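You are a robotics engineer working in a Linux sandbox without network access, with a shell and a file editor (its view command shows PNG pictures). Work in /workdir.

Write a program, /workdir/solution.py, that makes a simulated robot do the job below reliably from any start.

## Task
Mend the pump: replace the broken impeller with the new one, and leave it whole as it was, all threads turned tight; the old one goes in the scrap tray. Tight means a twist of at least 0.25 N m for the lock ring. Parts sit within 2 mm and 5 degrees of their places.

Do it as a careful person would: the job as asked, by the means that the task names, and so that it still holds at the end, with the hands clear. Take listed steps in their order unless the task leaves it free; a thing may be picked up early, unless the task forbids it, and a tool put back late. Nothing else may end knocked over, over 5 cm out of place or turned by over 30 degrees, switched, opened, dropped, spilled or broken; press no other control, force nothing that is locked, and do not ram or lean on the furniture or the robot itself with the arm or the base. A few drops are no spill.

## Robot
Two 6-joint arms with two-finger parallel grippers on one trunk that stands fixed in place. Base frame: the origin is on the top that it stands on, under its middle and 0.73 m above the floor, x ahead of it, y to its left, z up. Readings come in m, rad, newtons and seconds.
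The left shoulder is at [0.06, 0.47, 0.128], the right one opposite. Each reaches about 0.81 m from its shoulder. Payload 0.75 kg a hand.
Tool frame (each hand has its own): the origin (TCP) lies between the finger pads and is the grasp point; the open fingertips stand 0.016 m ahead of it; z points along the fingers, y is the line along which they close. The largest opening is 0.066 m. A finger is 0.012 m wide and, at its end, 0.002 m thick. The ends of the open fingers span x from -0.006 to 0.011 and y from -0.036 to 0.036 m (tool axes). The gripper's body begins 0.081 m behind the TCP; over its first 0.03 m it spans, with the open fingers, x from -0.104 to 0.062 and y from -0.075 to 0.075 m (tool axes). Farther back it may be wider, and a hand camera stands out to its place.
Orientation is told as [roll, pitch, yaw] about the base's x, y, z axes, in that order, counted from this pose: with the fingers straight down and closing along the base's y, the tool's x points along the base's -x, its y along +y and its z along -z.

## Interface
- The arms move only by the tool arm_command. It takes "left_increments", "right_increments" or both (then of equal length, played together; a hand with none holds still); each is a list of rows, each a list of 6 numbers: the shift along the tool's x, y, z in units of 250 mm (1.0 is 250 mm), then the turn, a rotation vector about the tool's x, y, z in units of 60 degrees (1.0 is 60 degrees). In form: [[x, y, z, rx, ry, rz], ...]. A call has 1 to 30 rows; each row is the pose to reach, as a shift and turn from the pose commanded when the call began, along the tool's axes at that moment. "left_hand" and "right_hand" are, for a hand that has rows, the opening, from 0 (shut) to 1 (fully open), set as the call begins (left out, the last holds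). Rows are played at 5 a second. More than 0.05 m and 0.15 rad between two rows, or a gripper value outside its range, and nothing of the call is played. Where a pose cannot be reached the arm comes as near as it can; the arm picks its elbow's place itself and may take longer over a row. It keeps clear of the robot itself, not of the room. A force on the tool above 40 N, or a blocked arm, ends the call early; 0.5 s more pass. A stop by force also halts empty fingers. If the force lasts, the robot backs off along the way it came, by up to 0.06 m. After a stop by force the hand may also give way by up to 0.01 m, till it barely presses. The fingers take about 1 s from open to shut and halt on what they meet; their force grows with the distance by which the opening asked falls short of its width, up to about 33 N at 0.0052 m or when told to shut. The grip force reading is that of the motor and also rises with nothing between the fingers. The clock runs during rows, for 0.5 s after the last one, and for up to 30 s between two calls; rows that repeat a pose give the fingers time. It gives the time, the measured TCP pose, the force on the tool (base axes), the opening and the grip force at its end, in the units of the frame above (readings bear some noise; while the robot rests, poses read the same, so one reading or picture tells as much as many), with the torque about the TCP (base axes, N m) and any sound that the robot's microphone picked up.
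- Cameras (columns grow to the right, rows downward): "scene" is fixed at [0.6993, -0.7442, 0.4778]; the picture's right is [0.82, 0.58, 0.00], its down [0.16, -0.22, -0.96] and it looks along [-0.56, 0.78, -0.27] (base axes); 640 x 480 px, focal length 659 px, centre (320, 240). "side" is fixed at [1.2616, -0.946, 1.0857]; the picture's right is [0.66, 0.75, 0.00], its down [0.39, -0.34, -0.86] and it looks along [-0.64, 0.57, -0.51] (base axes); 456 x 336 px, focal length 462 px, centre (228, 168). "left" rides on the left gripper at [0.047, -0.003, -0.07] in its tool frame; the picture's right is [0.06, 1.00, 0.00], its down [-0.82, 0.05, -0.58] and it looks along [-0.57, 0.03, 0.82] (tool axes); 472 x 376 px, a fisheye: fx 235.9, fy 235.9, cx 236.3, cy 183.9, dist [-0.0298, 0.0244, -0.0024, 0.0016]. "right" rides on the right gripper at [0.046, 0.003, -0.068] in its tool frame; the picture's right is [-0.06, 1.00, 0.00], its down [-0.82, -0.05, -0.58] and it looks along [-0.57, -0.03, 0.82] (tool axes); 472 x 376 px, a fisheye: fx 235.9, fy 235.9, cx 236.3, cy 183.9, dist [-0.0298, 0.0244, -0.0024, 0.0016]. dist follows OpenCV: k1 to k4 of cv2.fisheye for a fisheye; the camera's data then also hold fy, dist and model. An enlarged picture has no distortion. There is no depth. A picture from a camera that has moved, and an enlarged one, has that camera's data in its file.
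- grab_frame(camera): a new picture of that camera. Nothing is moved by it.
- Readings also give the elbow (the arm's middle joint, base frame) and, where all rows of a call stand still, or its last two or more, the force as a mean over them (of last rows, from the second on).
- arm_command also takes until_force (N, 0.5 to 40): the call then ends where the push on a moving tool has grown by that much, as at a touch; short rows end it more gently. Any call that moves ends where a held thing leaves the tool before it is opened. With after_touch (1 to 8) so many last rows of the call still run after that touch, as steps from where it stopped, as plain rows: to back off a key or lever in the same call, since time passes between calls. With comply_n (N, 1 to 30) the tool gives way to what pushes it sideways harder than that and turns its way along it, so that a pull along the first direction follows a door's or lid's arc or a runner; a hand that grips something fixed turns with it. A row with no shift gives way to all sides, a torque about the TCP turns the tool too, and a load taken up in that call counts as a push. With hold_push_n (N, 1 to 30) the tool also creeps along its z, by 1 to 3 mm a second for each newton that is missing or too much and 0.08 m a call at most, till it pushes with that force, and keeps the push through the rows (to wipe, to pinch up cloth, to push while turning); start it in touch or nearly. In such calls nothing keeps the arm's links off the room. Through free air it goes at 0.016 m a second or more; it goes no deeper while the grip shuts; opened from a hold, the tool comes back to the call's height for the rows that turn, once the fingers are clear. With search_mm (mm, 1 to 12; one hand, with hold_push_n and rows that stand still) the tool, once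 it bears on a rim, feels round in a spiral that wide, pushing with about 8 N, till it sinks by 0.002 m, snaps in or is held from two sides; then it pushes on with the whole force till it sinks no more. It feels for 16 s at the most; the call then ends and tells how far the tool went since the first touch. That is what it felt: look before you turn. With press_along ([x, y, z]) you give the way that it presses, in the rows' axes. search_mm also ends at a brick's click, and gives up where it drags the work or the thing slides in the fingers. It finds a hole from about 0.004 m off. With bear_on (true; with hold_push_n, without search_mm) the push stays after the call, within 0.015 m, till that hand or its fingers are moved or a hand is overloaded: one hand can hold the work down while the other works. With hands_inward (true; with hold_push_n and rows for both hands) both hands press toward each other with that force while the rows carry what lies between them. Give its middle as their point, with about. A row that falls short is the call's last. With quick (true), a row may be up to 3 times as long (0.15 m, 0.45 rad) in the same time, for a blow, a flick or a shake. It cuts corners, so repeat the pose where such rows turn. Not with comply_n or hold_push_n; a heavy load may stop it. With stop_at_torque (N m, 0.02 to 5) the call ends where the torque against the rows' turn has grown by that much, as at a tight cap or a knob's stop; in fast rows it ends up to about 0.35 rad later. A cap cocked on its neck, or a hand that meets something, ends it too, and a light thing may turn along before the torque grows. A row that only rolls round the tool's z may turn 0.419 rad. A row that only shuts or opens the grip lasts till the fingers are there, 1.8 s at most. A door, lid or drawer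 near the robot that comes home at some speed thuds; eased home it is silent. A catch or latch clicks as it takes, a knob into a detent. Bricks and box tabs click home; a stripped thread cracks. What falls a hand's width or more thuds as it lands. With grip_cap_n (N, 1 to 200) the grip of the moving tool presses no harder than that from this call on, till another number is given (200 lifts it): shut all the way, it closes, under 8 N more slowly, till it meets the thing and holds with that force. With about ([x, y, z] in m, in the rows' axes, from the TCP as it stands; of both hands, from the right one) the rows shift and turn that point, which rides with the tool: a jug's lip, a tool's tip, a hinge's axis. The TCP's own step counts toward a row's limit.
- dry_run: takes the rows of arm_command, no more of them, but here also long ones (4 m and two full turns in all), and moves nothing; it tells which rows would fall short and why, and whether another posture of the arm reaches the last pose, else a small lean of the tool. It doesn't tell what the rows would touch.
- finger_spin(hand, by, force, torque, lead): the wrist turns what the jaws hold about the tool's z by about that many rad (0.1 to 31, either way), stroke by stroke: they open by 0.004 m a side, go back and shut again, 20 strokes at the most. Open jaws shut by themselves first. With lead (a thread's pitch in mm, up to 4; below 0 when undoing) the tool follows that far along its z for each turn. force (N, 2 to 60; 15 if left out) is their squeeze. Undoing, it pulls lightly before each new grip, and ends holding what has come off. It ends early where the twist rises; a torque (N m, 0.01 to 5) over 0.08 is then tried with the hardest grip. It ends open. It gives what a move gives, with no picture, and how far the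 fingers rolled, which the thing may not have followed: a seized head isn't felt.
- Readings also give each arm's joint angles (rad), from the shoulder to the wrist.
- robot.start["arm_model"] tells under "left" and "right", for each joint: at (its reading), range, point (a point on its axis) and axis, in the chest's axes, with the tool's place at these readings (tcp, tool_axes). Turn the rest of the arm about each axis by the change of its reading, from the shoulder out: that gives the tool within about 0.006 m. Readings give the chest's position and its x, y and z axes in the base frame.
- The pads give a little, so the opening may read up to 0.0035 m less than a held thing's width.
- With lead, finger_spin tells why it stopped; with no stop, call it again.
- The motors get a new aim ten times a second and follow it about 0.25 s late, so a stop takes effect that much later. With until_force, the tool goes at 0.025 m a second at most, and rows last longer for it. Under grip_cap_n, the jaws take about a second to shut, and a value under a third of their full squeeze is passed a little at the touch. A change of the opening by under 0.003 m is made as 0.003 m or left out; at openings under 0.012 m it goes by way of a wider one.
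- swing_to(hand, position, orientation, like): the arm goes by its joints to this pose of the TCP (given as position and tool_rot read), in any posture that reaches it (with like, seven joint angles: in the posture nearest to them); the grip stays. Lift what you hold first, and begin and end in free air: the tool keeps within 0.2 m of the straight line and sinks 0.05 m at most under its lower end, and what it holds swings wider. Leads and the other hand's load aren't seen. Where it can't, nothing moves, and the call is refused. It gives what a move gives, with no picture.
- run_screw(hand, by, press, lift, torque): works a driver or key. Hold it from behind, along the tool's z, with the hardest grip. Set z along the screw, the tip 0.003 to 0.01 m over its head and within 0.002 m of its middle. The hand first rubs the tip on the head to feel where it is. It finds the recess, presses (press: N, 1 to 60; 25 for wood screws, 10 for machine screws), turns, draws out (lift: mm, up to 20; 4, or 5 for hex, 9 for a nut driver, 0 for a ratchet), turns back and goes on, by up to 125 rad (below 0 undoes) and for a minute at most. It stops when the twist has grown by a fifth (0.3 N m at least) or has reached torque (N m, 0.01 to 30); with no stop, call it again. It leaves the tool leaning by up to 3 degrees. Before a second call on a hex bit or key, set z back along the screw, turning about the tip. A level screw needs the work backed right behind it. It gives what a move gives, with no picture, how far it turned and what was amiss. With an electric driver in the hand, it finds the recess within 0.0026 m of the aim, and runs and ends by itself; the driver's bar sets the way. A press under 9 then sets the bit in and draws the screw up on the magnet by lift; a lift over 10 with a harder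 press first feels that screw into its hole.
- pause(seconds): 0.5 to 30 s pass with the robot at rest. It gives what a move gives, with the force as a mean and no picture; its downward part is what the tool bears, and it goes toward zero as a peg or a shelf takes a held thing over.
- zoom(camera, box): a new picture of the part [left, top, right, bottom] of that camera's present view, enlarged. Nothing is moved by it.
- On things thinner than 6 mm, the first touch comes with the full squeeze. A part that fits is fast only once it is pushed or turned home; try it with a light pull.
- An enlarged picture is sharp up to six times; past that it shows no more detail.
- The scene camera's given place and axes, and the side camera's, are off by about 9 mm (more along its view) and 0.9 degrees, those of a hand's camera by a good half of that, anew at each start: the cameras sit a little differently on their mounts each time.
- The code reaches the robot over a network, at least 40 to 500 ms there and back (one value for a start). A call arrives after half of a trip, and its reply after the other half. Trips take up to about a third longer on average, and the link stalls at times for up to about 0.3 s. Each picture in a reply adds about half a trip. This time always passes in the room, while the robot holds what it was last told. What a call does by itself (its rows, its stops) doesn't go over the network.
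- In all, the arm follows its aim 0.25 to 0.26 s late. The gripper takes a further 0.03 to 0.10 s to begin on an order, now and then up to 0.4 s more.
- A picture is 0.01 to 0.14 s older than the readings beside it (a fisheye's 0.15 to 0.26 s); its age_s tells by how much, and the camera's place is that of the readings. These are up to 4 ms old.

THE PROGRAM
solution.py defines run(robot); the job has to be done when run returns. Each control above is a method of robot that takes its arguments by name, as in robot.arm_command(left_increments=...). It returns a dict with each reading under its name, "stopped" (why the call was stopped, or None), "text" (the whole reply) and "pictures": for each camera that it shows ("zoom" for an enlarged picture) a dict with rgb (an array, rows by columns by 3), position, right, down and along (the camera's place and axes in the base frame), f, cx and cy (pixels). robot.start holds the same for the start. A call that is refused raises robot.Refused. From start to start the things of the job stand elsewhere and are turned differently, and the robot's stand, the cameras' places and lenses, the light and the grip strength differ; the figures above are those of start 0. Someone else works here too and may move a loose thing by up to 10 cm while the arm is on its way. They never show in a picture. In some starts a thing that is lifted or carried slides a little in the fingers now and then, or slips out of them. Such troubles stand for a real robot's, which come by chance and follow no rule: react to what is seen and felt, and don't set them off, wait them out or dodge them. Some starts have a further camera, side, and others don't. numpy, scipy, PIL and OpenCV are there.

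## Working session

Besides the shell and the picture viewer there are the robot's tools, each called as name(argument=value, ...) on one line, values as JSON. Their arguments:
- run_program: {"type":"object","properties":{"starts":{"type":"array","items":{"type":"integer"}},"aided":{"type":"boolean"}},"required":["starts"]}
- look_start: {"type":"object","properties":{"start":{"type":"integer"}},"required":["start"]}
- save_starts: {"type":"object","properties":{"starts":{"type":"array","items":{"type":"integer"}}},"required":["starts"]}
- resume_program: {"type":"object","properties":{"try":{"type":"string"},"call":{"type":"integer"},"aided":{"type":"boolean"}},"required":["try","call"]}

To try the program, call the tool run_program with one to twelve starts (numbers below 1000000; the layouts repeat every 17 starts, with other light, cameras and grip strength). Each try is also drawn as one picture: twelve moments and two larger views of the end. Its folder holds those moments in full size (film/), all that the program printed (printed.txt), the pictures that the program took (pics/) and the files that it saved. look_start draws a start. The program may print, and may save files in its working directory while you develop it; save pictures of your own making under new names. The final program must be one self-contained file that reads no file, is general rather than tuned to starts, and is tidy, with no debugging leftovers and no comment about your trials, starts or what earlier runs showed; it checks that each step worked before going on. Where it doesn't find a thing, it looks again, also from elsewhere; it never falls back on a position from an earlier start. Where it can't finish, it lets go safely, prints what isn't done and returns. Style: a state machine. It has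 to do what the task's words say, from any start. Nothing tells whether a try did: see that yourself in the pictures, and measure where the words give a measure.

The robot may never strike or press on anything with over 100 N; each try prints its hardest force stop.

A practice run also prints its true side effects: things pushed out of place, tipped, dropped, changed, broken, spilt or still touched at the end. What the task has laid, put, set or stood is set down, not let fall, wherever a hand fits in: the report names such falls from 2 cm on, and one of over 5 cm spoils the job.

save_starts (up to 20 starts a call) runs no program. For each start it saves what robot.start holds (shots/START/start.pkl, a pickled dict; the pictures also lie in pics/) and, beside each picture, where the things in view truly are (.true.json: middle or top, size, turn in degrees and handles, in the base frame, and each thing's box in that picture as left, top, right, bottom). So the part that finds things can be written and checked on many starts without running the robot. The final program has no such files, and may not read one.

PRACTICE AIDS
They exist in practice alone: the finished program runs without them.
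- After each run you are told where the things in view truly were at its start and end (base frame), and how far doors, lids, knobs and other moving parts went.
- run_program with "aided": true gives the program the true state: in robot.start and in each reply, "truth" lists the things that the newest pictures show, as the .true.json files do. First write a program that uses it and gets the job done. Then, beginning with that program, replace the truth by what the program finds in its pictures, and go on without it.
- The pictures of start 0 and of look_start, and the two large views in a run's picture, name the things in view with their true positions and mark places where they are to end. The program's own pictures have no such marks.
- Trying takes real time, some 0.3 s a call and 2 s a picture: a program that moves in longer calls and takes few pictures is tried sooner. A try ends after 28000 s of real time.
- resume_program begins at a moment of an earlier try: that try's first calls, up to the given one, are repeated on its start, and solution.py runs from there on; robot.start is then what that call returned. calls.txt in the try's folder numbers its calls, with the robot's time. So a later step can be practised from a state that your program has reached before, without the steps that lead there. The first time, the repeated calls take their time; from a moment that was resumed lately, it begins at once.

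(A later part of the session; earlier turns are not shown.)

```bash
cd /workdir; cat src/2_models.py; cat src/3_arm.py
```

```text
# ---------------------------------------------------------------- the things of the job

GREY, CREAM, WHITE, HOLLOW = (100, 93, 84), (205, 184, 152), (240, 230, 205), (105, 94, 77)
BLACK, DARK, SHADE = (50, 47, 41), (40, 36, 31), (50, 42, 30)
COPPER, YELLOW, BROWN = (165, 90, 48), (230, 180, 75), (125, 87, 54)
RED, GREEN, BLUE = (160, 52, 38), (85, 140, 89), (66, 105, 156)

RING_TIGHT, RING_LOOSE, THREAD_PITCH = 67.0, 74.0, 3.0      # heights of the ring's lower edge; rise per turn
PUMP_FOOT, TRAY_FOOT = (55, 75), (80, 65)                   # half lengths of their bases
PINCH = np.array([3.0, 0.0, 12.0])                          # where the pads meet a thing, in the tool frame


def fingers_model(width):
    solids = []
    for side in (1, -1):
        y = width / 2 - 0.2
        tip = np.array([(-2, y, 16), (8, y, 16), (8, y + 1.6, 16), (-2, y + 1.6, 16)]) * [1, side, 1]
        root = np.array([(-19, y + 5, -28), (17, y + 5, -28), (17, y + 21, -28), (-19, y + 21, -28)]) * [1, side, 1]
        solids += [Block(DARK, tip, root, spacing=2),
                   Block(DARK, root + [0, 0, 0.2], root * [1.6, 1, 1] + [0, 3 * side, -28], traced=False)]
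    return solids


def body_model():
    spout = pose((-np.pi / 2, 0, 0), (0, 0, 57.5))
    solids = [box(GREY, (-55, 55), (-75, 75), (0, 6)), box(WHITE, (36.8, 50.1), (-3.3, 43.1), (6, 6.1)),
              box(STEEL, (-26.4, 26.4), (-72.4, -58), (8, 37.5)),
              box(STEEL, (-23, 23), (-58, 18), (8, 36), traced=False), Tube(CREAM, 25.8, 48.4, 75, 20.1),
              Tube(CREAM, 7.1, 22, 57.5, T=spout), Tube(CREAM, 8, 50.5, 55.5, T=spout),
              Tube(HOLLOW, 20.05, 50, 74.7, 19.8, traced=False), Tube(HOLLOW, 20, 48.5, 51, traced=False),
              Tube(SHADE, 9.5, 51, 51.1)]
    for side in (np.array([1, 1]), np.array([-1, -1])):
        solids += [box(CREAM, side * (1.2, 39.9), (-57.5, -55.5), (6, 47.3)),
                   box(CREAM, side * (1.2, 39.9), (-31.3, -29.3), (6, 47.3)),
                   box(COPPER, side * (2.2, 39.5), (-55.5, -31.3), (8, 46), traced=False),
                   box(YELLOW, side * (5.2, 36.5), (-45.5, -41.3), (46, 46.3))]
    return solids


def tray_model():
    solids = [box(STEEL, (-78, 78), (-63, 63), (0, 4), traced=False)]
    for side in (np.array([1, 1]), np.array([-1, -1])):
        solids += [box(GREY, side * (77, 80), (-65, 65), (0, 35)), box(GREY, (-80, 80), side * (62, 65), (0, 35))]
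    return solids


BODY = body_model()
SHADOW = [Tube(DARK, 19.75, 51, 74.5, 19.7), Tube(DARK, 19.7, 51.1, 51.2)]      # that a part casts in the chamber
PLATE = [Tube(STEEL, 19, 0, 5, traced=False), Tube(STEEL, 24.8, 5, 8), Tube(RED, 24.8, 8, 14, 15.6),
         Tube((110, 42, 31), 15.7, 8, 19.7, 7.6, traced=False), Tube(STEEL, 15.7, 19.7, 20, 7.3),
         Tube(SHADE, 7.5, 8, 19.6, traced=False)]
COVER = [Tube(HOLLOW, 24, 0, 8, traced=False), Tube(CREAM, 12.2, 8, 26.7), Tube(CREAM, 15.2, 26.7, 30),
         Tube(GREEN, 15.2, 30, 42.7), Tube(GREEN, 22, 42.7, 68)]
RING = [Tube(BLACK, 30, 0.5, 30, 19.8)]


class Thing:
    """Something on the bench. Its frame lies at its foot; T is where it was last seen."""

    def __init__(self, name, solids, hull, patch=None, stances=(np.eye(4),)):
        self.name, self.solids, self.T = name, solids, None
        self.hull = hull            # upright cylinders that enclose it: x, y, z of their tops and radius
        self.patch = patch          # colour, size and height of the patch by which it is found
        self.stances = stances      # the ways in which it may stand or lie round that patch

    @property
    def top(self):
        return max(z for _, _, z, _ in self.hull)


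class Part(Thing):
    """A thing that is carried, and that has a seat in the pump."""

    def __init__(self, *args, tips, width, opening, seat, entry, seated=None, carried=None, hang=0.0, centre=PINCH[0],
                 perches=(shift(z=4), shift(z=12), shift(z=24)), mark=None):
        super().__init__(*args)
        self.tips, self.centre = tips, centre       # height of the fingertips on it; its axis' x in the tool frame
        self.width, self.opening = width, opening   # the fingers' reading when they hold it and when they approach
        self.seat, self.entry = seat, entry         # heights of its foot in the pump: home, and just clear
        self.seated, self.carried = seated or self.solids, carried or self.solids
        self.mark = mark or self.seated             # what of it shows its colour in the pump
        self.hang = hang                            # how far it reaches below its foot when it is carried
        self.perches = perches                      # where it may get caught in the pump, as seen from its seat
        self.askew = None                           # in the pump but not home: its pose as seen from its seat
        self.tried = []                             # the arms and grips used since it was last set down

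    def in_pump(self):
        """Its pose in the pump's frame."""
        return shift(z=self.seat) @ (np.eye(4) if self.askew is None else self.askew)

    def grip(self, yaw, lean=0.0):
        """A pose of the hand on it, in its own frame."""
        return shift(z=self.tips + 16 - PINCH[2]) @ pitch(lean) @ spin(yaw) @ DOWN @ shift(-self.centre, 0, -PINCH[2])


def tipped(place, angle, height, count):
    """Poses all round the compass of a thing that is tipped by an angle, with its axis at that height in a place."""
    return [spin(a) @ place @ pitch(angle) @ shift(z=-height) @ spin(-a) for a in np.arange(count) * 2 * np.pi / count]


def impeller(name, colour):
    lying, leaning = tipped(shift(z=19), 1.26, 34, 16), tipped(shift(4, 0, 57.5), 0.54, 31.6, 16)
    lit, dim = [Tube(colour, 6, 45, 63.2)], np.array(colour) * 0.5
    return Part(name, [Tube(BLACK, 9, 0, 27.5), Tube(colour, 18, 27.5, 29), Tube(colour, 5.9, 29, 63.2)],
                [(0, 0, 0, 9), (0, 0, 40, 18), (0, 0, 64, 7)], (colour, (16,), 35), [np.eye(4)] + lying,
                tips=50, width=10.5, opening=32, seat=24, entry=57, perches=[shift(z=25)] + leaning,
                seated=[Tube(dim, 18, 27.5, 29), Tube(dim, 5.8, 29, 45, traced=False)] + lit, mark=lit)


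# ---------------------------------------------------------------- arms

JOINTS = [0, 1, 3, 4, 5, 6]                                     # the readings that belong to moving joints
FRICTION = np.array([3.5, 11.0, 6.0, 3.0, 5.0, 4.0]) / 1000     # how far an aim must lead a joint to move it
STILL = np.array([0.8, 0.8, 1.2, 2.0, 2.0, 4.0]) / 1000         # joint errors that are not worth a move
ROW_UNITS = np.repeat([250, np.pi / 3], 3)
FULL = 66.0                                                     # the largest opening


class Chain:
    """The kinematics of one arm."""

    def __init__(self, start, side):
        model, chest = start['arm_model'][side], np.array(start['chest position'])
        self.zero, self.limits = np.array(model['at'])[JOINTS], np.array(model['range'])[JOINTS]
        self.points = (np.array(model['point'])[JOINTS] + chest) * 1000
        self.axes = unit(np.array(model['axis'])[JOINTS])
        self.tool = pose(Rotation.from_matrix(np.array(model['tool_axes']).T).as_rotvec(),
                         (np.array(model['tcp']) + chest) * 1000)
        self.swing_sign, self.roll_sign = np.sign(self.axes[0, 2]), np.sign(self.axes[5] @ self.tool[:3, 2])

    def links(self, q):
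        frames = [np.eye(4)]
        for point, axis, angle in zip(self.points, self.axes, q - self.zero):
            joint = pose(axis * angle)
            joint[:3, 3] = point - joint[:3, :3] @ point
            frames.append(frames[-1] @ joint)
        return np.array(frames)

    def forward(self, q):
        return self.links(q)[-1] @ self.tool

    def inverse(self, goal, q):
        """The joint angles near q that give this pose, or None."""
        q, weights = np.array(q, float), np.array([1e-3] * 3 + [1] * 3)
        for _ in range(40):
            links = self.links(q)
            T = links[-1] @ self.tool
            miss = np.r_[goal[:3, 3] - T[:3, 3], twist(goal @ inv(T))[3:]] * weights
            if np.abs(miss).max() < 1e-5:
                return q
            axes = np.einsum('nij,nj->ni', links[:6, :3, :3], self.axes)
            points = np.einsum('nij,nj->ni', links[:6, :3, :3], self.points) + links[:6, :3, 3]
            J = (np.c_[np.cross(axes, T[:3, 3] - points), axes] * weights).T
            step = np.linalg.solve(J.T @ J + 1e-6 * np.eye(6), J.T @ miss)
            q += step * min(1.0, 0.4 / np.abs(step).max())
        return None


class Arm:
    """An arm with its gripper and camera. Poses are true ones, as far as its calibration goes."""

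    def __init__(self, robot, side):
        self.robot, self.side, self.chain = robot, side, Chain(robot.start, side)
        self.shoulder = self.chain.points[0, :2]
        self.base, self.bias, self.calibrated = np.eye(4), np.zeros(6), False
        self.load, self.hold = None, None               # the part in the fingers and its pose in the tool frame
        self.read(robot.start)
        self.lens = robot.start['pictures'][side]
        self.told_mount = inv(self.chain.forward(self.q)) @ camera_pose(self.lens)
        self.mount = self.told_mount
        self.slack = np.c_[0 * FRICTION, FRICTION]      # aim minus angle of a moving joint: its middle and half width
        self.forget_aim()

    @property
    def T(self):
        return self.base @ self.chain.forward(self.q + self.bias)

    def read(self, reply):
        T = pose(Rotation.from_euler('xyz', reply[self.side + '_tool_rot']).as_rotvec(),
                 np.array(reply[self.side + '_position']) * 1000) @ DOWN
        self.q = np.array(reply[self.side + '_joint angles'])[JOINTS]
        self.refine(T)
        self.width = reply[self.side + '_width'] * 1000
        self.push = reply[self.side + '_force'][2]
        self.torque = -np.array(reply[self.side + '_moment']) @ T[:3, 2]    # against a roll about the tool's z

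    def refine(self, reading):
        """Takes the joint angles from a reading of the tool's pose, which is the finer one."""
        q = self.chain.inverse(reading, self.q)
        self.q = self.q if q is None else q

    def forget_aim(self):
        self.aim = self.q.copy()
        self.slack[:, 0] = 0
        self.doubt = np.array([np.diag([(1.5 * f) ** 2, (0.25 * f) ** 2]) for f in FRICTION])

    def azimuth(self, place):
        """The yaw that the hand has there with its wrist unturned."""
        return np.arctan2(place[1] - self.shoulder[1], place[0] - self.shoulder[0])

    def solve(self, goal, margin=0.12):
        """The joint readings that give this pose in the arm's usual posture, or None if it is out of reach."""
        goal = inv(self.base) @ goal
        facing = self.azimuth(apply(goal, (0, 0, -200)))
        roll = wrap(facing - heading(goal)) * self.chain.roll_sign
        q = self.chain.inverse(goal, [facing * self.chain.swing_sign, 0.2, 1.5, 0.0, 1.4, roll])
        if q is None:
            return None
        q -= self.bias
        q[5] = wrap(q[5])
        inside = (q > self.chain.limits[:, 0] + margin) & (q < self.chain.limits[:, 1] - margin)
        return q if inside.all() and q[2] > 0.25 + margin and q[4] > 0.1 + margin else None

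    def line(self, start, goal, fractions):
        """Poses along the straight way between two poses; the wrist rolls the way that its range allows."""
        ends = [self.solve(start, 0.0), self.solve(goal, 0.0)]
        if ends[1] is None:
            raise Trouble(f'a pose is out of reach of the {self.side} arm')
        rolls = [self.chain.roll_sign * (self.q if q is None else q)[5] for q in ends]
        first = start @ spin(-rolls[0])
        way = twist(inv(first) @ goal @ spin(-rolls[1]))
        return [first @ pose(way[3:] * s, way[:3] * s) @ spin(rolls[0] + (rolls[1] - rolls[0]) * s) for s in fractions]

    def play(self, aims, **options):
        """Plays joint aims as rows. Tells whether the call stopped for the torque."""
        while len(aims):
            count = max(1, min(30, int(np.cumprod(np.abs(np.array(aims) - self.aim).max(1) < 2.85).sum())))
            start = inv(self.chain.forward(self.aim))
            rows = [(twist(start @ self.chain.forward(q)) / ROW_UNITS).tolist() for q in aims[:count]]
            reply = self.robot.arm_command(**{self.side + '_increments': rows}, **options)
            self.read(reply)
            self.aim, aims = aims[count - 1], aims[count:]
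            if reply['stopped'] and 'measured' in reply['stopped']:
                self.aim = self.q.copy()
            elif reply['stopped'] or 'short by' in reply['text']:
                self.forget_aim()
            if self.load and self.width < self.load.width - 5:
                lost, self.load = self.load, None
                lost.T = None
                raise Trouble(f'the {lost.name} slipped out of the fingers')
            if reply['stopped'] and 'stop_at_torque' in options and 'torque' in reply['stopped']:
                return True
            if reply['stopped'] or 'short by' in reply['text']:
                raise Trouble(f'the {self.side} arm was stopped: {reply["stopped"] or "it fell short"}')
        return False

    def go(self, goal, step=25.0, touching=False):
        """Moves straight to a pose, by so many mm a row at most."""
        a, b = self.line(self.T, goal, (0, 0.01))
        way = 100 * twist(inv(a) @ b)
        length = max(np.linalg.norm(way[:3]) / step, np.linalg.norm(way[3:]) / 0.1)
        count = int(np.ceil(length)) + (3 if length > 1 else 1)
        pace = np.minimum(np.minimum(np.arange(1, count + 1) / 2, np.arange(count, 0, -1) ** 1.5 / 7), 1)
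        self.trace(self.line(self.T, goal, np.cumsum(pace) / pace.sum()), touching)

    def trace(self, poses, touching):
        """Moves through poses, leading each joint by its slack. Moves in free air teach the slack."""
        before = self.q.copy()
        middle, half = self.slack.T
        angles, aim = before.copy(), np.clip(self.aim, before + middle - half, before + middle + half)
        q, sides, run, aims = before + self.bias, np.zeros(6), np.zeros(6), []
        for T in poses:
            q = self.chain.inverse(inv(self.base) @ T, q)
            if q is None:
                raise Trouble(f'a way is out of reach of the {self.side} arm')
            change = q - self.bias - angles
            moves = (np.abs(change) > STILL) | (change * sides > 0)
            run = np.where(moves, np.abs(change) + run * (np.sign(change) == sides), run)
            sides = np.where(moves, np.sign(change), sides)
            if not aims:
                aims.append(np.where(moves, angles + middle + sides * half, aim))
            angles = np.where(moves, q - self.bias, angles)
            aim = np.where(moves, angles + middle + sides * half, aim)
            aims.append(aim)
        self.play(aims + [aim])
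        if not touching:
            self.learn_slack(sides, run, self.q - before)

    def learn_slack(self, sides, run, travelled):
        """One step of a Kalman filter for each joint's slack, which drifts with the posture."""
        drift = 0.03 + np.abs(travelled[:5]).max()
        for j in range(6):
            self.doubt[j] += np.diag([0.008 ** 2, (0.4 * FRICTION[j]) ** 2]) * drift
            if run[j] > 2 * STILL[j]:
                h = np.array([1.0, sides[j]])
                gain = self.doubt[j] @ h / (h @ self.doubt[j] @ h + 0.0022 ** 2)
                self.slack[j] += gain * np.clip(self.aim[j] - self.q[j] - h @ self.slack[j], -0.03, 0.03)
                self.slack[j, 1] = np.clip(self.slack[j, 1], 0.3 * FRICTION[j], 2.2 * FRICTION[j])
                self.doubt[j] -= np.outer(gain, h @ self.doubt[j])

    def miss(self, goal, point=PINCH):
        """How far a point of the tool lies from where it would with the tool at the goal, in base axes."""
        return apply(self.T, point) - apply(goal, point)

    def settle(self, goal, point=PINCH, within=0.8, step=6.0):
        """Moves to a pose and corrects till a point of the tool is that near its place, seen from above."""
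        for k in range(6):
            self.go(goal, step)
            miss = self.miss(goal, point)
            if np.linalg.norm(miss * [1, 1, 0.4]) < within + 0.12 * k:
                return

    def roll(self, angle, step, **options):
        """Rolls the wrist alone, clockwise as seen from behind the hand."""
        count = int(np.ceil(abs(angle) / step))
        return self.play([self.aim + np.eye(6)[5] * self.chain.roll_sign * angle * k / count
                          for k in range(1, count + 1)], **options)

    def set_fingers(self, width):
        self.load = None
        for _ in range(3 if abs(self.width - width) > 1 else 0):
            before = self.width
            self.play([self.aim] * 2, **{self.side + '_hand': width / FULL})
            if abs(self.width - width) < 2.5 or abs(self.width - before) < 0.5:
                return

    def picture_pose(self, picture):
        self.refine(camera_pose(picture) @ inv(self.told_mount))
        return self.T @ self.mount

    def look(self, point, half=120):
        """An enlarged picture of the surroundings of a point."""
        size = np.array(self.lens['rgb'].shape[1::-1])
        pixel = fisheye(self.lens, apply(inv(self.T @ self.mount), point))
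        u, v = np.clip(pixel, half, size - half).astype(int).tolist()
        picture = self.robot.zoom(camera=self.side, box=[u - half, v - half, u + half, v + half])['pictures']['zoom']
        return View(picture, self.picture_pose(picture))

    def look_wide(self):
        picture = self.robot.grab_frame(camera=self.side)['pictures'][self.side]
        return Wide(picture, self.picture_pose(picture), self.solids())

    def solids(self, loaded=True):
        """The fingers and what they hold."""
        load = moved(self.load.carried, self.hold) if loaded and self.load else []
        return moved(fingers_model(self.width) + load, self.T)

    def spheres(self, width, load=None):
        """Balls (x, y, z, radius) in the tool frame that enclose the hand and what it holds."""
        balls = [(0, y, -80, 25) for y in (-55, -28, 0, 28, 55)] + [(0, 0, z, 42) for z in (-120, -160, -200)]
        balls += [(-45, 0, -105, 35), (-80, 0, -105, 35), (45, 0, -85, 28)]
        balls += [(x, side * (width / 2 + y), z, r) for side in (1, -1)
                  for x, y, z, r in ((3, 2, 9, 7), (1, 6, -6, 12), (0, 12, -28, 19), (0, 14, -52, 26))]
        if load:
            r = max(cylinder[3] for cylinder in load.hull)
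            balls += [(*apply(self.hold, (0.6 * r * np.cos(a), 0.6 * r * np.sin(a), 0.3 * r - load.hang)), 0.45 * r)
                      for a in np.arange(6) * np.pi / 3]
        return np.array(balls)

    def align_camera(self):
        """Finds how the camera sits on the hand from where it shows the fingertips. Tells whether that worked."""
        view, fingers = self.look(apply(self.T, (3, 0, 12))), fingers_model(self.width)
        guesses = [shift(*depth * view.T[:3, 2]) @ self.T for depth in range(-30, 31, 4)]
        seen, share = best_fit(fit(view, fingers, T, [], self.T, (9, 9, 9, 0.01, 0.01, 0.01), self.T, WIDE_SEARCH)
                               for T in likeliest(view, fingers, guesses, [], 14))
        if share > 0.88:
            self.mount = inv(seen) @ self.T @ self.mount
        return share > 0.88

    def calibrate(self, sightings):
        """Fits the joints' offsets and the camera's seat so that all sightings (joint readings, pump in the tool
        frame) show one pump standing upright on the bench. Gives its pose and the usual error in mm."""
        def unpack(x):
            return (x[:6], shift(z=16) @ pose(x[6:9], x[9:12]) @ shift(z=-16), shift(*x[12:14]) @ spin(x[14]))

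        def misses(x):
            bias, seat, pump = unpack(x)
            return np.array([twist(inv(pump @ shift(z=80)) @ self.chain.forward(q + bias) @ seat @ seen @ shift(z=80))
                             for q, seen in sightings]) * [1, 1, 1, 80, 80, 80]

        first = self.chain.forward(sightings[0][0]) @ sightings[0][1]
        spread = np.repeat([0.05, 0.05, 0.01, 0.7], 3)
        x = least_squares(lambda x: np.r_[misses(x).ravel() / 0.7, x[:12] / spread],
                          np.r_[np.zeros(12), first[:2, 3], heading(first)], loss='soft_l1', f_scale=2.0,
                          x_scale=np.r_[spread, 10, 10, 0.05]).x
        self.bias, seat, pump = unpack(x)
        self.mount = seat @ self.mount
        return pump, float(np.median(np.linalg.norm(misses(x), axis=1)))
```

```bash
cd /workdir; cat src/harness.py; ./show.sh 057_start411 0 1000 220 | head -150
```

```text
# ================= dev harness
import pickle, time, traceback, sys
from PIL import Image
np.set_printoptions(suppress=True, precision=1, linewidth=220)
class H:
    t = 0.0; n = 0; truth = {}; job = None; pics = 0; last = None; cpu = 0; stop = None; scene = None; robot = None; saved=0
_print = print
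def P(*a):
    with open('log.txt', 'a') as f: _print(f'[{H.n} {H.t:.0f}s]', *a, file=f)
def print(*a): P('>>>', *a); _print(f'[{H.n} {H.t:.0f}s]', *a)
def fmt(T): return f'{T[:3,3].round(1)} t{np.degrees(tilt(T)):.1f} y{np.degrees(heading(T)):.0f}'
def note(r):
    H.n += 1; H.t = r.get('t', H.t); H.last = r
    for t in r.get('truth') or []:
        if 'centre' in t: H.truth[t['name']] = t
    if r.get('stopped'): P('STOP', r['stopped'][:160])
    for l in r.get('text', '').split('\n'):
        if 'short by' in l or 'sound' in l.lower() or 'heard' in l.lower() or 'microphone' in l.lower(): P('TEXT', l[:200])
    return r
class Wrap:
    def __init__(s, r): s.r = r; s.start = r.start; s.Refused = r.Refused
    def __getattr__(s, k):
        f = getattr(s.r, k); return lambda **kw: note(f(**kw))
def drawn(view, solids, T, others, label):
    im = np.clip(view.rgb, 0, 255).astype(np.uint8).copy()
    p, n, c = outline(view, solids, T, others)
    if len(p) >= 10:
        uv = view.project(p); off, q = find_edges(view, uv, n, c, 2)
        for u, o, qq in zip(uv, off, q): cv2.circle(im, tuple((u * 16).round().astype(int).tolist()), 14, (0, 255, 255) if qq > .5 and abs(o) < 1.3 else (255, 0, 255), -1, cv2.LINE_AA, 4)
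    cv2.putText(im, label, (4, 16), 0, 0.5, (255, 255, 0), 1, cv2.LINE_AA); return im
_measure = measure
def measure(view, solids, prior, others, spread, frame, *a, **k):
    T, share = _measure(view, solids, prior, others, spread, frame, *a, **k)
    f = sys._getframe(1); who = f.f_code.co_name
    while who in ('<genexpr>', 'attempt', 'best_fit'): f = f.f_back; who = f.f_code.co_name
    name = next((t.name for t in H.job.things if any(solids is getattr(t, k, None) for k in ('solids', 'carried', 'seated'))), 'fingers')
    d = twist(inv(frame) @ T @ inv(prior) @ frame); d[3:] = np.degrees(d[3:])
    P(' ', who, name, f'{share:.2f}', 'd', d, fmt(T) if name != 'fingers' else '')
    H.saved += 1
    if share > 0.55 and name != 'fingers':
        uv = np.stack(np.meshgrid(*[np.arange(4, 468, 4.0)] * 2), -1).reshape(-1, 2); t = cast(moved(solids, T) + others, view.T[:3, 3], view.rays(uv))[1]
        own = cast(moved(solids, T), view.T[:3, 3], view.rays(uv)); px = view.rgb[uv[:, 1].astype(int), uv[:, 0].astype(int)]
        for c in {tuple(np.round(x.colour).astype(int).tolist()) for x in solids}:
            m = (np.abs(t - tone(c)).sum(1) < 0.02) & (np.abs(own[1] - t).sum(1) < 0.01)
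            if m.sum() > 5: open('colours.txt', 'a').write(f'{name}|{c}|{np.median(px[m], 0).round().tolist()}\n')
    Image.fromarray(drawn(view, solids, T, others, f'{H.n} {who} {name} {share:.2f}')).save(f'm{H.n:04d}_{H.saved}_{who}.jpg', quality=85)
    return T, share
_measure_leaning = measure_leaning
def measure_leaning(view, solids, prior, others, frame):
    T, share = _measure_leaning(view, solids, prior, others, frame); P('  see_pump pump', f'{share:.2f}', 'leaning', fmt(T)); H.saved += 1
    Image.fromarray(drawn(view, solids, T, others, f'{H.n} leaning {share:.2f}')).save(f'm{H.n:04d}_{H.saved}_leaning.jpg', quality=85)
    return T, share
_has_colour = has_colour
def has_colour(view, solids, T, others):
    uv = np.stack(np.meshgrid(*[np.arange(2.0, n, 5) for n in view.size]), -1).reshape(-1, 2)
    own, behind = (cast(scene, view.T[:3, 3], view.rays(uv))[1][:, 1:] for scene in (moved(solids, T) + others, others))
    telling = np.linalg.norm(own - behind, axis=1) > 0.25
    shown = sample(view.tone, uv[None])[0, :, 1:]
    nearness = ((shown - np.median(shown - own, 0) - (own + behind) / 2) * (own - behind)).sum(1)[telling]
    P('    colour', len(nearness), round(float((nearness > 0).mean()), 2) if len(nearness) else None); return _has_colour(view, solids, T, others)
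def spy(tag, point=None, half=75):
    """Scene zoom with truth."""
    if not H.aided or H.job.pump.T is None: return
    c = H.scene; d = (apply(H.job.pump.T, (0, 0, 90)) if point is None else point) / 1000 - c['position']; z = d @ c['along']
    u = c['cx'] + c['f'] * (d @ c['right']) / z; v = c['cy'] + c['f'] * (d @ c['down']) / z; h = c['f'] * half / 1000 / z
    if not (10 < u < 630 and 10 < v < 470): return
    r = H.robot.zoom(camera='scene', box=[int(max(0, u - h * 4 / 3)), int(max(0, v - h)), int(min(640, u + h * 4 / 3)), int(min(480, v + h))])
    Image.fromarray(r['pictures']['zoom']['rgb']).save(f's{H.n:04d}_{tag}.jpg', quality=85)
    b = H.truth.get('pump body'); o = np.array(b['centre']) * [1000, 1000, 0] if b else np.zeros(3)
    P('   TRUTH', tag, 'body', o[:2], b and b['yaw'], *[f"| {t['name'][:9]} {(np.array(t['centre']) * 1000 - o).round().astype(int)} t{t.get('tilt')}" for t in r['truth'] if 'centre' in t and t['name'] not in ('pump body', 'pump parts board', 'scrap tray')])
def wrap_method(cls, name, before=None, after=None):
    f = getattr(cls, name)
    def g(self, *a, **k):
        if before: before(self, *a, **k)
        out = f(self, *a, **k)
        if after: after(out, self, *a, **k)
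        return out
    setattr(cls, name, g)
def dump(self, tag):
    robots = [a.robot for a in self.arms]; e = self.errors
    for a in self.arms: a.robot = None
    self.errors = None
    pickle.dump(dict(n=H.n, things={t.name: dict(T=t.T, seat=getattr(t, 'seat', None)) for t in self.things}, inside=[p.name for p in self.inside], bare=self.bare,
        arms=[{k: v for k, v in a.__dict__.items() if k not in ('chain', 'robot', 'load')} for a in self.arms], worker=self.worker and self.worker.side, scene={k: v for k, v in H.scene.items() if k != 'rgb'},
        extra={k: v for k, v in self.__dict__.items() if isinstance(v, (bool, int, float))}, start={k: v for k, v in H.start.items() if k != 'pictures'}), open(f'state_{tag}_{H.n}.pkl', 'wb'))
    for a, r in zip(self.arms, robots): a.robot = r
    self.errors = e
class Enough(Exception): pass
def enter(name):
    def f(self):
        H.state = name; P('=====', name, f'cpu {time.process_time():.0f}'); dump(self, name)
        if name == H.stop: raise Enough
        if name in H.pumps and self.pump.T is not None:
            H.pumps.remove(name); a = H.rng.uniform(0, 6.3); d = H.rng.uniform(30, 70); P('INJECT pump move', round(d), round(np.degrees(a)))
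            self.pump.T = shift(d * np.cos(a), d * np.sin(a)) @ self.pump.T
    return f
for _s in UNDONE: wrap_method(Job, _s, enter(_s))
wrap_method(Arm, 'settle', after=lambda o, s, goal, point=PINCH, **k: P('  settled', s.miss(goal, point)))
wrap_method(Arm, 'calibrate', after=lambda o, s, *a: P('  calibrated', s.side, np.degrees(s.bias), f'err {o[1]:.2f}', fmt(o[0]), 'mount', twist(s.mount @ inv(s.told_mount))[:3]))
wrap_method(Job, 'close_on', after=lambda o, s, arm, part: P('  closed', part.name, f'w {arm.width:.1f}', 'hold', twist(inv(shift(*PINCH)) @ arm.hold @ shift(z=part.tips + 4))[:3]))
wrap_method(Job, 'lower', after=lambda o, s, arm, goal, h: P('  lowered', arm.load.name, f'rest {o:.1f}', 'xy', (inv(goal) @ arm.T @ arm.hold)[:2, 3], 'f', H.last.get(arm.side + '_force')))
def gone(o, s, goal, step=25, touching=False):
    if touching and sys._getframe(2).f_code.co_name == 'lower': P('    step miss', s.miss(goal), 'lead', (s.aim - s.q) * 1000, 'f', H.last.get(s.side + '_force'))
wrap_method(Job, 'stir', after=lambda o, s, arm, goal, h, r: P('  stirred', r, f'{h:.1f} -> {o:.1f}', 'xy', (inv(goal) @ arm.T @ arm.hold)[:2, 3], 'f', H.last.get(arm.side + '_force')))
wrap_method(Job, 'release', before=lambda s, arm: setattr(H, 'at', apply(arm.T, PINCH)), after=lambda o, s, arm: spy('released', H.at))
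wrap_method(Job, 'pick', after=lambda o, s, arm, part, grip: spy('picked', apply(arm.T, PINCH + [0, 0, 20])))
wrap_method(Job, 'let_go', before=lambda s: (P(traceback.format_exc(limit=-3)), spy('trouble', half=160)))
wrap_method(Job, 'inspect', after=lambda o, s, part: P('  inspected', part.name, o is not None and (apply(o, (0, 0, part.tips)) - [0, 0, part.tips], round(np.degrees(tilt(o)), 1))))
wrap_method(Job, 'plan', after=lambda o, s, part, *a: P('  plan', part.name, o[1] and (o[1].side, round(o[0], 1), fmt(s.pose_of(part) @ o[2]), fmt(o[3] @ o[2]))))
wrap_method(Job, 'leave_ring', before=lambda s, arm, h: (P('  stroke end', f'tq {arm.torque:.2f}', fmt(arm.T)), spy('stroke')))
wrap_method(Job, 'ring_comes_off', after=lambda o, s, arm: (P('  comes off', o), spy('off')))
wrap_method(Job, 'pull_tight', before=lambda s, arm, idle: P('  snug', f'tq {arm.torque:.2f} idle {idle:.2f}', fmt(arm.T)), after=lambda o, s, arm, idle: P('  tight', f'{o:.2f}', fmt(arm.T)))
wrap_method(Wide, 'patches', after=lambda o, s, *a, **k: P('  patches', a[0], [(*T[:2, 3].astype(int).tolist(), round(np.degrees(heading(T)))) for T in o[:4]]))
wrap_method(Job, 'map_bench', after=lambda o, s, arm: Image.fromarray((s.bare * 255).astype(np.uint8)).save(f'map{H.n}.png'))
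_play = Arm.play
def play(self, aims, **k):
    """Injected slips: H.slips maps a state to how many mm of carrying come before the first drop."""
    if H.slips.get(H.state) is not None and self.load and self.load not in H.job.inside and len(aims) > 2:
        path = np.array([self.chain.forward(q)[:3, 3] for q in [self.aim] + list(aims)]); d = H.carried + np.cumsum(np.linalg.norm(np.diff(path, axis=0), axis=1))
        H.carried = d[-1]; cut = int(np.searchsorted(d, H.slips[H.state]))
        if cut < len(aims):
            _play(self, list(aims[:cut + 1]), **k); H.slips[H.state] = None; lost = self.load; H.carried = 0
            P('INJECT slip', lost.name, fmt(self.T @ self.hold)); self.set_fingers(min(FULL, lost.width + 8)); lost.T = None
            raise Trouble(f'the {lost.name} slipped out of the fingers (injected)')
    return _play(self, aims, **k)
Arm.play = play
def shove(s, arm, part, grip):
    H.carried = 0
    if H.moves.pop(H.state, None) and part not in s.inside: P('INJECT move', part.name); part.T = shift(25, 25) @ part.T
wrap_method(Job, 'pick', before=shove)
_check, _plan = Job.check, Job.plan
def check(self):
    if H.once.pop('reopen', 0): P('INJECT reopen'); return 'reopen'
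    return _check(self)
def plan(self, part, *a):
    if part is self.new and H.once.pop('pass_over', 0): P('INJECT pass_over'); return -np.inf, None, None, None
    return _plan(self, part, *a)
Job.check, Job.plan = check, plan
_nearest = Job.nearest_arm
def nearest_arm(self, point):
    return self.arms[1] if MOVES.get('right') and sys._getframe(1).f_code.co_name == 'survey' else _nearest(self, point)
Job.nearest_arm = nearest_arm
def run(robot):
    rng = np.random.default_rng(int(abs(robot.start['left_force'][0] * 1000 + robot.start['right_force'][1] * 77 + robot.start['t'])))
    H.slips = {k: rng.uniform(*v) for k, v in SLIPS.items()}; H.moves = dict(MOVES); H.rng = rng; H.pumps = list(rng.choice(['open_top', 'remove_plate', 'scrap_old', 'fit_new', 'fit_plate', 'fit_top', 'tighten'], H.moves.pop('pump', 0), replace=False)); H.once = {k: rng.uniform() < H.moves.pop(k, 0) for k in ('reopen', 'pass_over')}; P('inject', H.pumps, H.once); H.carried = 0; H.state = None; P('slips', H.slips)
    H.aided = bool(robot.start.get('truth')) and SPY; H.robot = w = Wrap(robot); H.stop = STOP
    if RESUME:
        D = pickle.load(open(RESUME, 'rb')); H.n = D['n']; H.scene = D['scene']; H.aided = SPY; H.start = D['start']
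        r = robot.pause(seconds=0.5); H.n += 1
        w.start = {**D['start'], 'pictures': {a['side']: a['lens'] for a in D['arms']}}
        H.job = job = Job(w)
        for a, d in zip(job.arms, D['arms']): a.__dict__.update(d); a.read(r)
        job.worker = next((a for a in job.arms if a.side == D['worker']), None); job.bare = D['bare']; job.__dict__.update(D['extra'])
        by = {t.name: t for t in job.things}
        for n, d in D['things'].items():
            if d['seat'] is not None and n == 'lock ring': by[n].seat = d['seat']
        job.assemble([by[n] for n in D['inside']])
        for n, d in D['things'].items(): by[n].T = d['T']
        first = RESUME.split('state_')[1].rsplit('_', 1)[0]; job.prepare = lambda: first
    else:
        H.scene = robot.start['pictures']['scene']; H.start = robot.start; H.job = job = Job(w)
    try: job.run()
    except Enough: pass
    print('end', f'cpu {time.process_time():.0f}')
[0 0s] inject [] {'reopen': False, 'pass_over': False}
[0 0s] slips {}
[326 0s] ===== tighten cpu 1
[328 583s] see_pump pump 0.47 d [ 0.1 0.5 -0.3 0.3 -0.4 0.1] [124.1 -4.4 -0.3] t0.6 y-1
[328 583s] see_inside lock ring 0.34 d [-0.8 -1.2 1.2 0.1 -0.1 0. ] [122.8 -6. 74.8] t0.7 y-1
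[328 583s] see_inside lock ring 0.34 d [-0.8 -1.2 1.2 0.1 -0.1 0. ] [122.8 -6. 74.8] t0.7 y-1
[328 583s] see_inside lock ring 0.65 d [ 0.4 -1.3 -1.8 -1.4 -1.3 -0. ] [124.9 -5.7 71.3] t16.0 y-1
[328 583s] colour 51 0.96
[328 583s] see_inside lock ring 0.68 d [ 3.3 -1.8 -0.7 -5. -11.8 0. ] [124.8 -5.5 71.1] t16.2 y-2
[328 583s] colour 51 0.96
[328 583s] see_inside lock ring 0.63 d [ 0.3 0.2 -1.2 7.6 3.4 0. ] [124.7 -5.5 73.2] t14.7 y0
[328 583s] colour 52 0.96
[328 583s] see_inside lock ring 0.50 d [-1.2 2.6 -1.4 9.9 -2.5 0. ] [116.9 -0.7 72.3] t22.6 y-4
[328 583s] colour 52 0.96
[328 583s] inspected lock ring (array([-0.9, -2.4, -3. ]), (15.7))
[328 583s] >>> tighten: the lock ring does not lie level on the pump
[328 583s] ===== reopen cpu 6
[330 588s] see_pump pump 0.59 d [ 0.3 -0.7 0.1 0.3 -0.5 0. ] [124.5 -5.2 0.1] t0.5 y-1
[330 588s] see_inside lock ring 0.30 d [-0.8 -1.1 1.3 0.1 -0.2 -0. ] [123. -6.6 75.4] t0.8 y-1
[330 588s] see_inside lock ring 0.30 d [-0.8 -1.1 1.3 0.1 -0.2 -0. ] [123. -6.6 75.4] t0.8 y-1
[330 588s] see_inside lock ring 0.63 d [ 0.7 -0.2 -0.7 1.6 -2.8 0. ] [125.3 -5.1 73.2] t19.1 y0
[330 588s] colour 49 0.96
[330 588s] see_inside lock ring 0.58 d [ 1.8 1.9 2.3 0.9 -6.9 0. ] [123. -2.6 75.4] t18.2 y-1
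[330 588s] colour 49 0.96
[330 588s] see_inside lock ring 0.58 d [-1.1 1.1 -1.1 10.1 4. -0. ] [124.7 -5.7 73.9] t15.7 y1
[330 588s] colour 49 0.96
[330 588s] see_inside lock ring 0.59 d [ 0.5 0. -3. 17.6 -0.4 0. ] [124.9 -7.2 72.5] t13.5 y1
[330 588s] colour 49 0.96
[330 588s] inspected lock ring (array([-0.9, -1.7, -1.4]), (18.6))
[332 594s] see_pump pump 0.57 d [-0.3 0.2 0.2 0.3 -0.4 -0.2] [124. -5. 0.2] t0.5 y-2
[332 594s] see_inside cover 0.92 d [ 0. -0.4 -0.3 -0.1 -0.1 -0. ] [123.6 -6. 83.9] t0.5 y-2
[332 594s] colour 404 0.94
[332 594s] see_inside cover 0.92 d [ 0. -0.4 -0.3 -0.1 -0.1 -0. ] [123.6 -6. 83.9] t0.5 y-2
[332 594s] colour 404 0.94
[332 594s] inspected cover (array([ 0. , -0.4, -0.3]), (0.2))
[332 594s] plan cover ('left', (52.3), '[123.8 -8.7 147.2] t179.5 y-77', '[124.2 -8.3 147. ] t180.0 y-77')
[334 599s] see_pump pump 0.69 d [ 0.1 -0.5 0.5 0.3 -0.6 0.8] [124.4 -5.5 0.5] t0.6 y-1
[336 602s] see_pump pump 0.67 d [-0.3 0.4 0.2 0.4 -0.5 -0.2] [124. -5. 0.2] t0.7 y-1
[337 603s] settled [ 0.9 0.1 -1.2]
[339 606s] see_pump pump 0.67 d [-0.4 -0. 0.3 0.5 -0.5 -0.4] [123.5 -4.8 0.3] t0.7 y-1
[341 609s] settled [ 0. -0.9 -0.2]
[343 612s] closed cover w 42.9 hold [0.5 0. 0. ]
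[345 615s] see_load cover 0.65 d [-0.1 -0.2 -0.2 -0.4 -1.4 -0. ] [122.5 -7.1 110.9] t1.2 y-2
[346 615s] TRUTH picked body [135. 0.] 90.0 | new impel [-1 -1 56] t0 | wear plat [ 0 0 80] t0 | sealing r [ 0 0 81] t0 | pump cove [ -2 -2 132] t1 | slip ring [ -6 -5 121] t13 | lock ring [ -3 -3 115] t16 | inlet str [ 
[350 625s] see_load cover 0.58 d [-0.1 -0. 0.1 0. 0.4 -0. ] [172.3 131.8 39.4] t0.2 y-1
[357 640s] lowered cover rest -0.2 xy [ 1.5 -0.4] f [0.5, -2.1, 8.6]
[361 646s] TRUTH released body [135. 0.] 90.0 | new impel [-1 -1 56] t0 | pump cove [ 47 137 21] t0 | slip ring [ 45 136 10] t8 | lock ring [ 45 137 15] t0 | inlet str [ 47 137 49] t0 | broken im [-103 184 36] t0
[362 646s] see cover 0.59 d [-0.6 0.3 -0.2 0.1 0.1 0. ] [172.9 131.8 -0.2] t0.1 y-2
[362 646s] ===== fit_plate cpu 16
[364 649s] see_pump pump 0.61 d [ 0.7 0.1 0.6 -0.1 -0.3 0.7] [124. -5.5 0.6] t0.3 y-1
[364 649s] see_inside wear plate 0.84 d [ 0. 0.1 0.3 0.4 -0.9 0. ] [123.9 -5.2 70.8] t1.3 y-1
[364 649s] colour 412 0.89
[364 649s] see_inside wear plate 0.84 d [ 0. 0.1 0.3 0.4 -0.9 0. ] [123.9 -5.2 70.8] t1.3 y-1
[364 649s] colour 412 0.89
[364 649s] inspected wear plate (array([-0. , 0.1, 0.3]), (1.0))
[364 649s] ===== fit_top cpu 18
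[364 649s] plan cover ('left', (54.9), '[173.7 128.9 62.8] t179.9 y-77', '[124. -8.2 147.6] t179.7 y-77')
[366 654s] see cover 0.65 d [ 0. 0.1 0.1 0.1 -0. -0. ] [172.9 132. -0.1] t0.2 y-2
[368 657s] see cover 0.57 d [-0.3 0.2 -0.3 0.1 0. 0. ] [172.6 132.2 -0.4] t0.3 y-2
[369 659s] settled [ 1.3 0.4 -1.3]
[371 662s] see cover 0.56 d [ 0. -0.2 0.5 0. -0.2 -0. ] [172.7 132.1 0.2] t0.3 y-2
[372 664s] settled [ 0.3 -0.2 -0.5]
[374 666s] closed cover w 42.9 hold [ 0. 0. -0.3]
[376 670s] see_load cover 0.78 d [-0. -0.3 0.3 0.3 -0.5 0. ] [172.8 132.6 38.2] t0.2 y-1
[377 670s] TRUTH picked body [135. 0.] 90.0 | new impel [-1 -1 56] t0 | pump cove [ 47 138 60] t0 | slip ring [ 47 138 45] t0 | lock ring [ 47 138 37] t0 | inlet str [ 47 138 88] t0 | broken im [-103 184 36] t0
[381 679s] see_load cover 0.84 d [ 0.1 0. 0. -0.1 -0. -0. ] [122.6 -4.4 112.8] t0.8 y-2
[381 679s] see_pump pump 0.63 d [-0.2 0.2 0.6 0.1 -0.1 -0.7] [123.6 -5. 0.6] t0.2 y-1
[383 681s] see_load cover 0.83 d [-0. 0. -0. 0. 0. -0.] [122.3 -4.5 106.1] t0.4 y-2
[383 681s] see_pump pump 0.57 d [-0.3 -0. 0.5 0.3 -0.1 -0.4] [123.3 -4.8 0.5] t0.4 y-2
[384 684s] settled [ 0.3 -0.6 1.2]
[388 692s] TEXT heard: pop
[391 699s] lowered cover rest 1.0 xy [ 0.9 -1.6] f [1.7, -4.8, 16.8]
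[392 706s] stirred 2.0 1.0 -> 2.0 xy [ 0.8 -1.4] f [-1.4, 7.9, 0.9]
[396 711s] TRUTH released body [134. 0.] 90.0 | new impel [ 0 0 56] t0 | pump cove [ 1 -1 105] t0 | slip ring [ 1 -1 91] t0 | lock ring [ 0 0 89] t0 | inlet str [ 1 -1 134] t0 | broken im [-102 184 36] t0 
[398 714s] see_pump pump 0.58 d [ 0.9 -0. 1. 0.3 0. 1. ] [124.1 -4.8 1. ] t0.3 y-1
[398 714s] see_inside cover 0.78 d [ 0.1 -0.1 -0. -0.1 -0.1 0. ] [124.2 -5.4 85. ] t0.3 y-1
[398 714s] colour 384 0.94
[398 714s] see_inside cover 0.78 d [ 0.1 -0.1 -0. -0.1 -0.1 0. ] [124.2 -5.4 85. ] t0.3 y-1
[398 714s] colour 384 0.94
[398 714s] inspected cover (array([ 0. , -0.1, -0. ]), (0.1))
[398 714s] ===== tighten cpu 26
[400 718s] see_pump pump 0.56 d [-0.2 -0.2 1.1 0.2 -0. -0. ] [123.9 -5.2 1.1] t0.2 y-1
[400 718s] see_inside lock ring 0.72 d [ 0. 0.2 -0.6 -1.4 0.1 0. ] [123.9 -5.4 74.6] t1.2 y-1
[400 718s] colour 42 1.0
[400 718s] see_inside lock ring 0.72 d [ 0. 0.2 -0.6 -1.4 0.1 0. ] [123.9 -5.4 74.6] t1.2 y-1
[400 718s] colour 42 1.0
[400 718s] inspected lock ring (array([ 0. , 0.3, -0.6]), (1.4))
[403 728s] see_pump pump 0.77 d [0.4 1. 0.9 0.3 0.4 0.2] [123.8 -4. 0.9] t0.5 y-1
[405 732s] see_pump pump 0.63 d [0.2 0.4 1.3 0.6 0.4 0. ] [123.9 -3.2 1.3] t0.7 y-1
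[406 734s] settled [0.3 0.4 0.7]
[409 739s] closed lock ring w 58.9 hold [-3.6 0. -1. ]
[413 751s] stroke end tq 0.09 [123.7 -5.2 98.4] t179.7 y-131
[414 751s] TRUTH stroke body [134. 0.] 90.0 | new impel [ 1 0 56] t0 | pump cove [ 1 -1 105] t0 | slip ring [ 1 -1 91] t0 | lock ring [ 0 0 88] t0 | inlet str [ 1 -1 134] t0 | broken im [-102 184 36] t0 
[421 760s] see_pump pump 0.66 d [ 1. 0.9 1.4 0.6 0.4 -0.1] [124.1 -3.5 1.4] t0.7 y-1
[422 762s] settled [-0.1 -0.4 -0.6]
[425 767s] closed lock ring w 58.9 hold [-3. 0. -0.4]
[429 779s] stroke end tq 0.04 [123.7 -5.2 97.2] t179.7 y-131
[430 779s] TRUTH stroke body [134. 0.] 90.0 | new impel [ 1 0 56] t0 | pump cove [ 1 -1 105] t0 | slip ring [ 1 -1 91] t0 | lock ring [ 0 0 86] t0 | inlet str [ 1 -1 134] t0 | broken im [-102 184 36] t0 
[437 788s] see_pump pump 0.64 d [0.9 0.7 1.4 0.6 0.4 0.1] [124. -3.7 1.4] t0.7 y-1
[439 792s] settled [-0.5 -0.5 1.4]
[442 796s] closed lock ring w 58.3 hold [-3.3 0. 0.7]
[446 808s] stroke end tq 0.07 [123.9 -5. 96.5] t179.6 y-130
[447 808s] TRUTH stroke body [134. 0.] 90.0 | new impel [ 1 0 56] t0 | pump cove [ 1 -1 105] t0 | slip ring [ 1 -1 91] t0 | lock ring [ 0 0 84] t0 | inlet str [ 1 -1 134] t0 | broken im [-102 184 36] t0 
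[454 817s] see_pump pump 0.65 d [ 0.9 0.7 1.4 0.5 0.4 -0.2] [124.2 -3.5 1.4] t0.7 y-1
[455 819s] settled [ 0.5 -0.1 -0.8]
[458 824s] closed lock ring w 58.0 hold [-2.3 0. -0.6]
[462 840s] stroke end tq 0.09 [123.2 -5.9 93.6] t179.8 y-131
[463 840s] TRUTH stroke body [134. 0.] 90.0 | new impel [ 0 0 56] t0 | pump cove [ 1 -1 105] t0 | slip ring [ 1 -1 91] t0 | lock ring [ 0 0 83] t0 | inlet str [ 1 -1 134] t0 | broken im [-102 184 36] t0 
[470 849s] see_pump pump 0.62 d [1.4 1.6 0.9 0.5 0.3 0.1] [124.1 -3.6 0.9] t0.6 y-1
[471 851s] settled [-0. 0.6 -1.1]
[474 856s] closed lock ring w 58.0 hold [-3.2 -0. 1.5]
[477 864s] STOP stopped in row 24 (left hand): the torque grew by the amount asked; the commanded pose is now the measured one
[477 864s] snug tq -0.31 idle 0.06 [124.7 -4.7 94.5] t179.5 y-9
[483 870s] tight 0.55 [124.8 -4.8 94.1] t178.9 y-14
[483 870s] stroke end tq 0.62 [124.8 -4.8 94.1] t178.9 y-14
[484 870s] TRUTH stroke body [134. 0.] 90.0 | new impel [ 1 0 56] t0 | pump cove [ 0 -1 105] t0 | slip ring [ 0 -1 90] t0 | lock ring [ 0 0 82] t0 | inlet str [ 0 -1 134] t0 | broken im [-102 184 36] t0 
[487 876s] ===== check cpu 31
[489 880s] see_pump pump 0.58 d [-0.8 -0.3 1.1 0.2 -0.1 -0.3] [124. -4.8 1.1] t0.2 y-1
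[489 880s] see_inside lock ring 0.77 d [ 0.1 0.2 -0.8 -0.9 0.1 0. ] [124. -4.9 67.3] t0.7 y-1
[489 880s] colour 37 1.0
[489 880s] see_inside lock ring 0.77 d [ 0.1 0.2 -0.8 -0.9 0.1 0. ] [124. -4.9 67.3] t0.7 y-1
[489 880s] colour 37 1.0
[489 880s] inspected lock ring (array([ 0.1, 0.3, -0.8]), (0.9))
[491 884s] see_pump pump 0.58 d [ 0.1 -0.2 1.2 0.3 -0.1 0.2] [124.1 -4.9 1.2] t0.3 y-1
[491 884s] see_inside cover 0.66 d [ 0.1 -0.3 -0.1 -0. -0.2 0. ] [124.3 -5.6 85.1] t0.4 y-1
[491 884s] colour 398 0.95
[491 884s] see_inside cover 0.66 d [ 0.1 -0.3 -0.1 -0. -0.2 0. ] [124.3 -5.6 85.1] t0.4 y-1
[491 884s] colour 398 0.95
[491 884s] inspected cover (array([ 0.1, -0.3, -0.1]), (0.2))
[492 890s] >>> The pump is mended.
[492 890s] >>> end cpu 36
```

```bash
cd /workdir; grep -h "TEXT heard" runs/*/log.txt | sed 's/^\[[^]]*\] //' | sort | uniq -c | sort -rn | head -20; grep -l "heard: pop" runs/*/log.txt; echo
```

```text
      2 TEXT heard: pop
      1 TEXT heard: thud
      1 TEXT heard: snap
runs/034_start25/log.txt
runs/057_start411/log.txt
```

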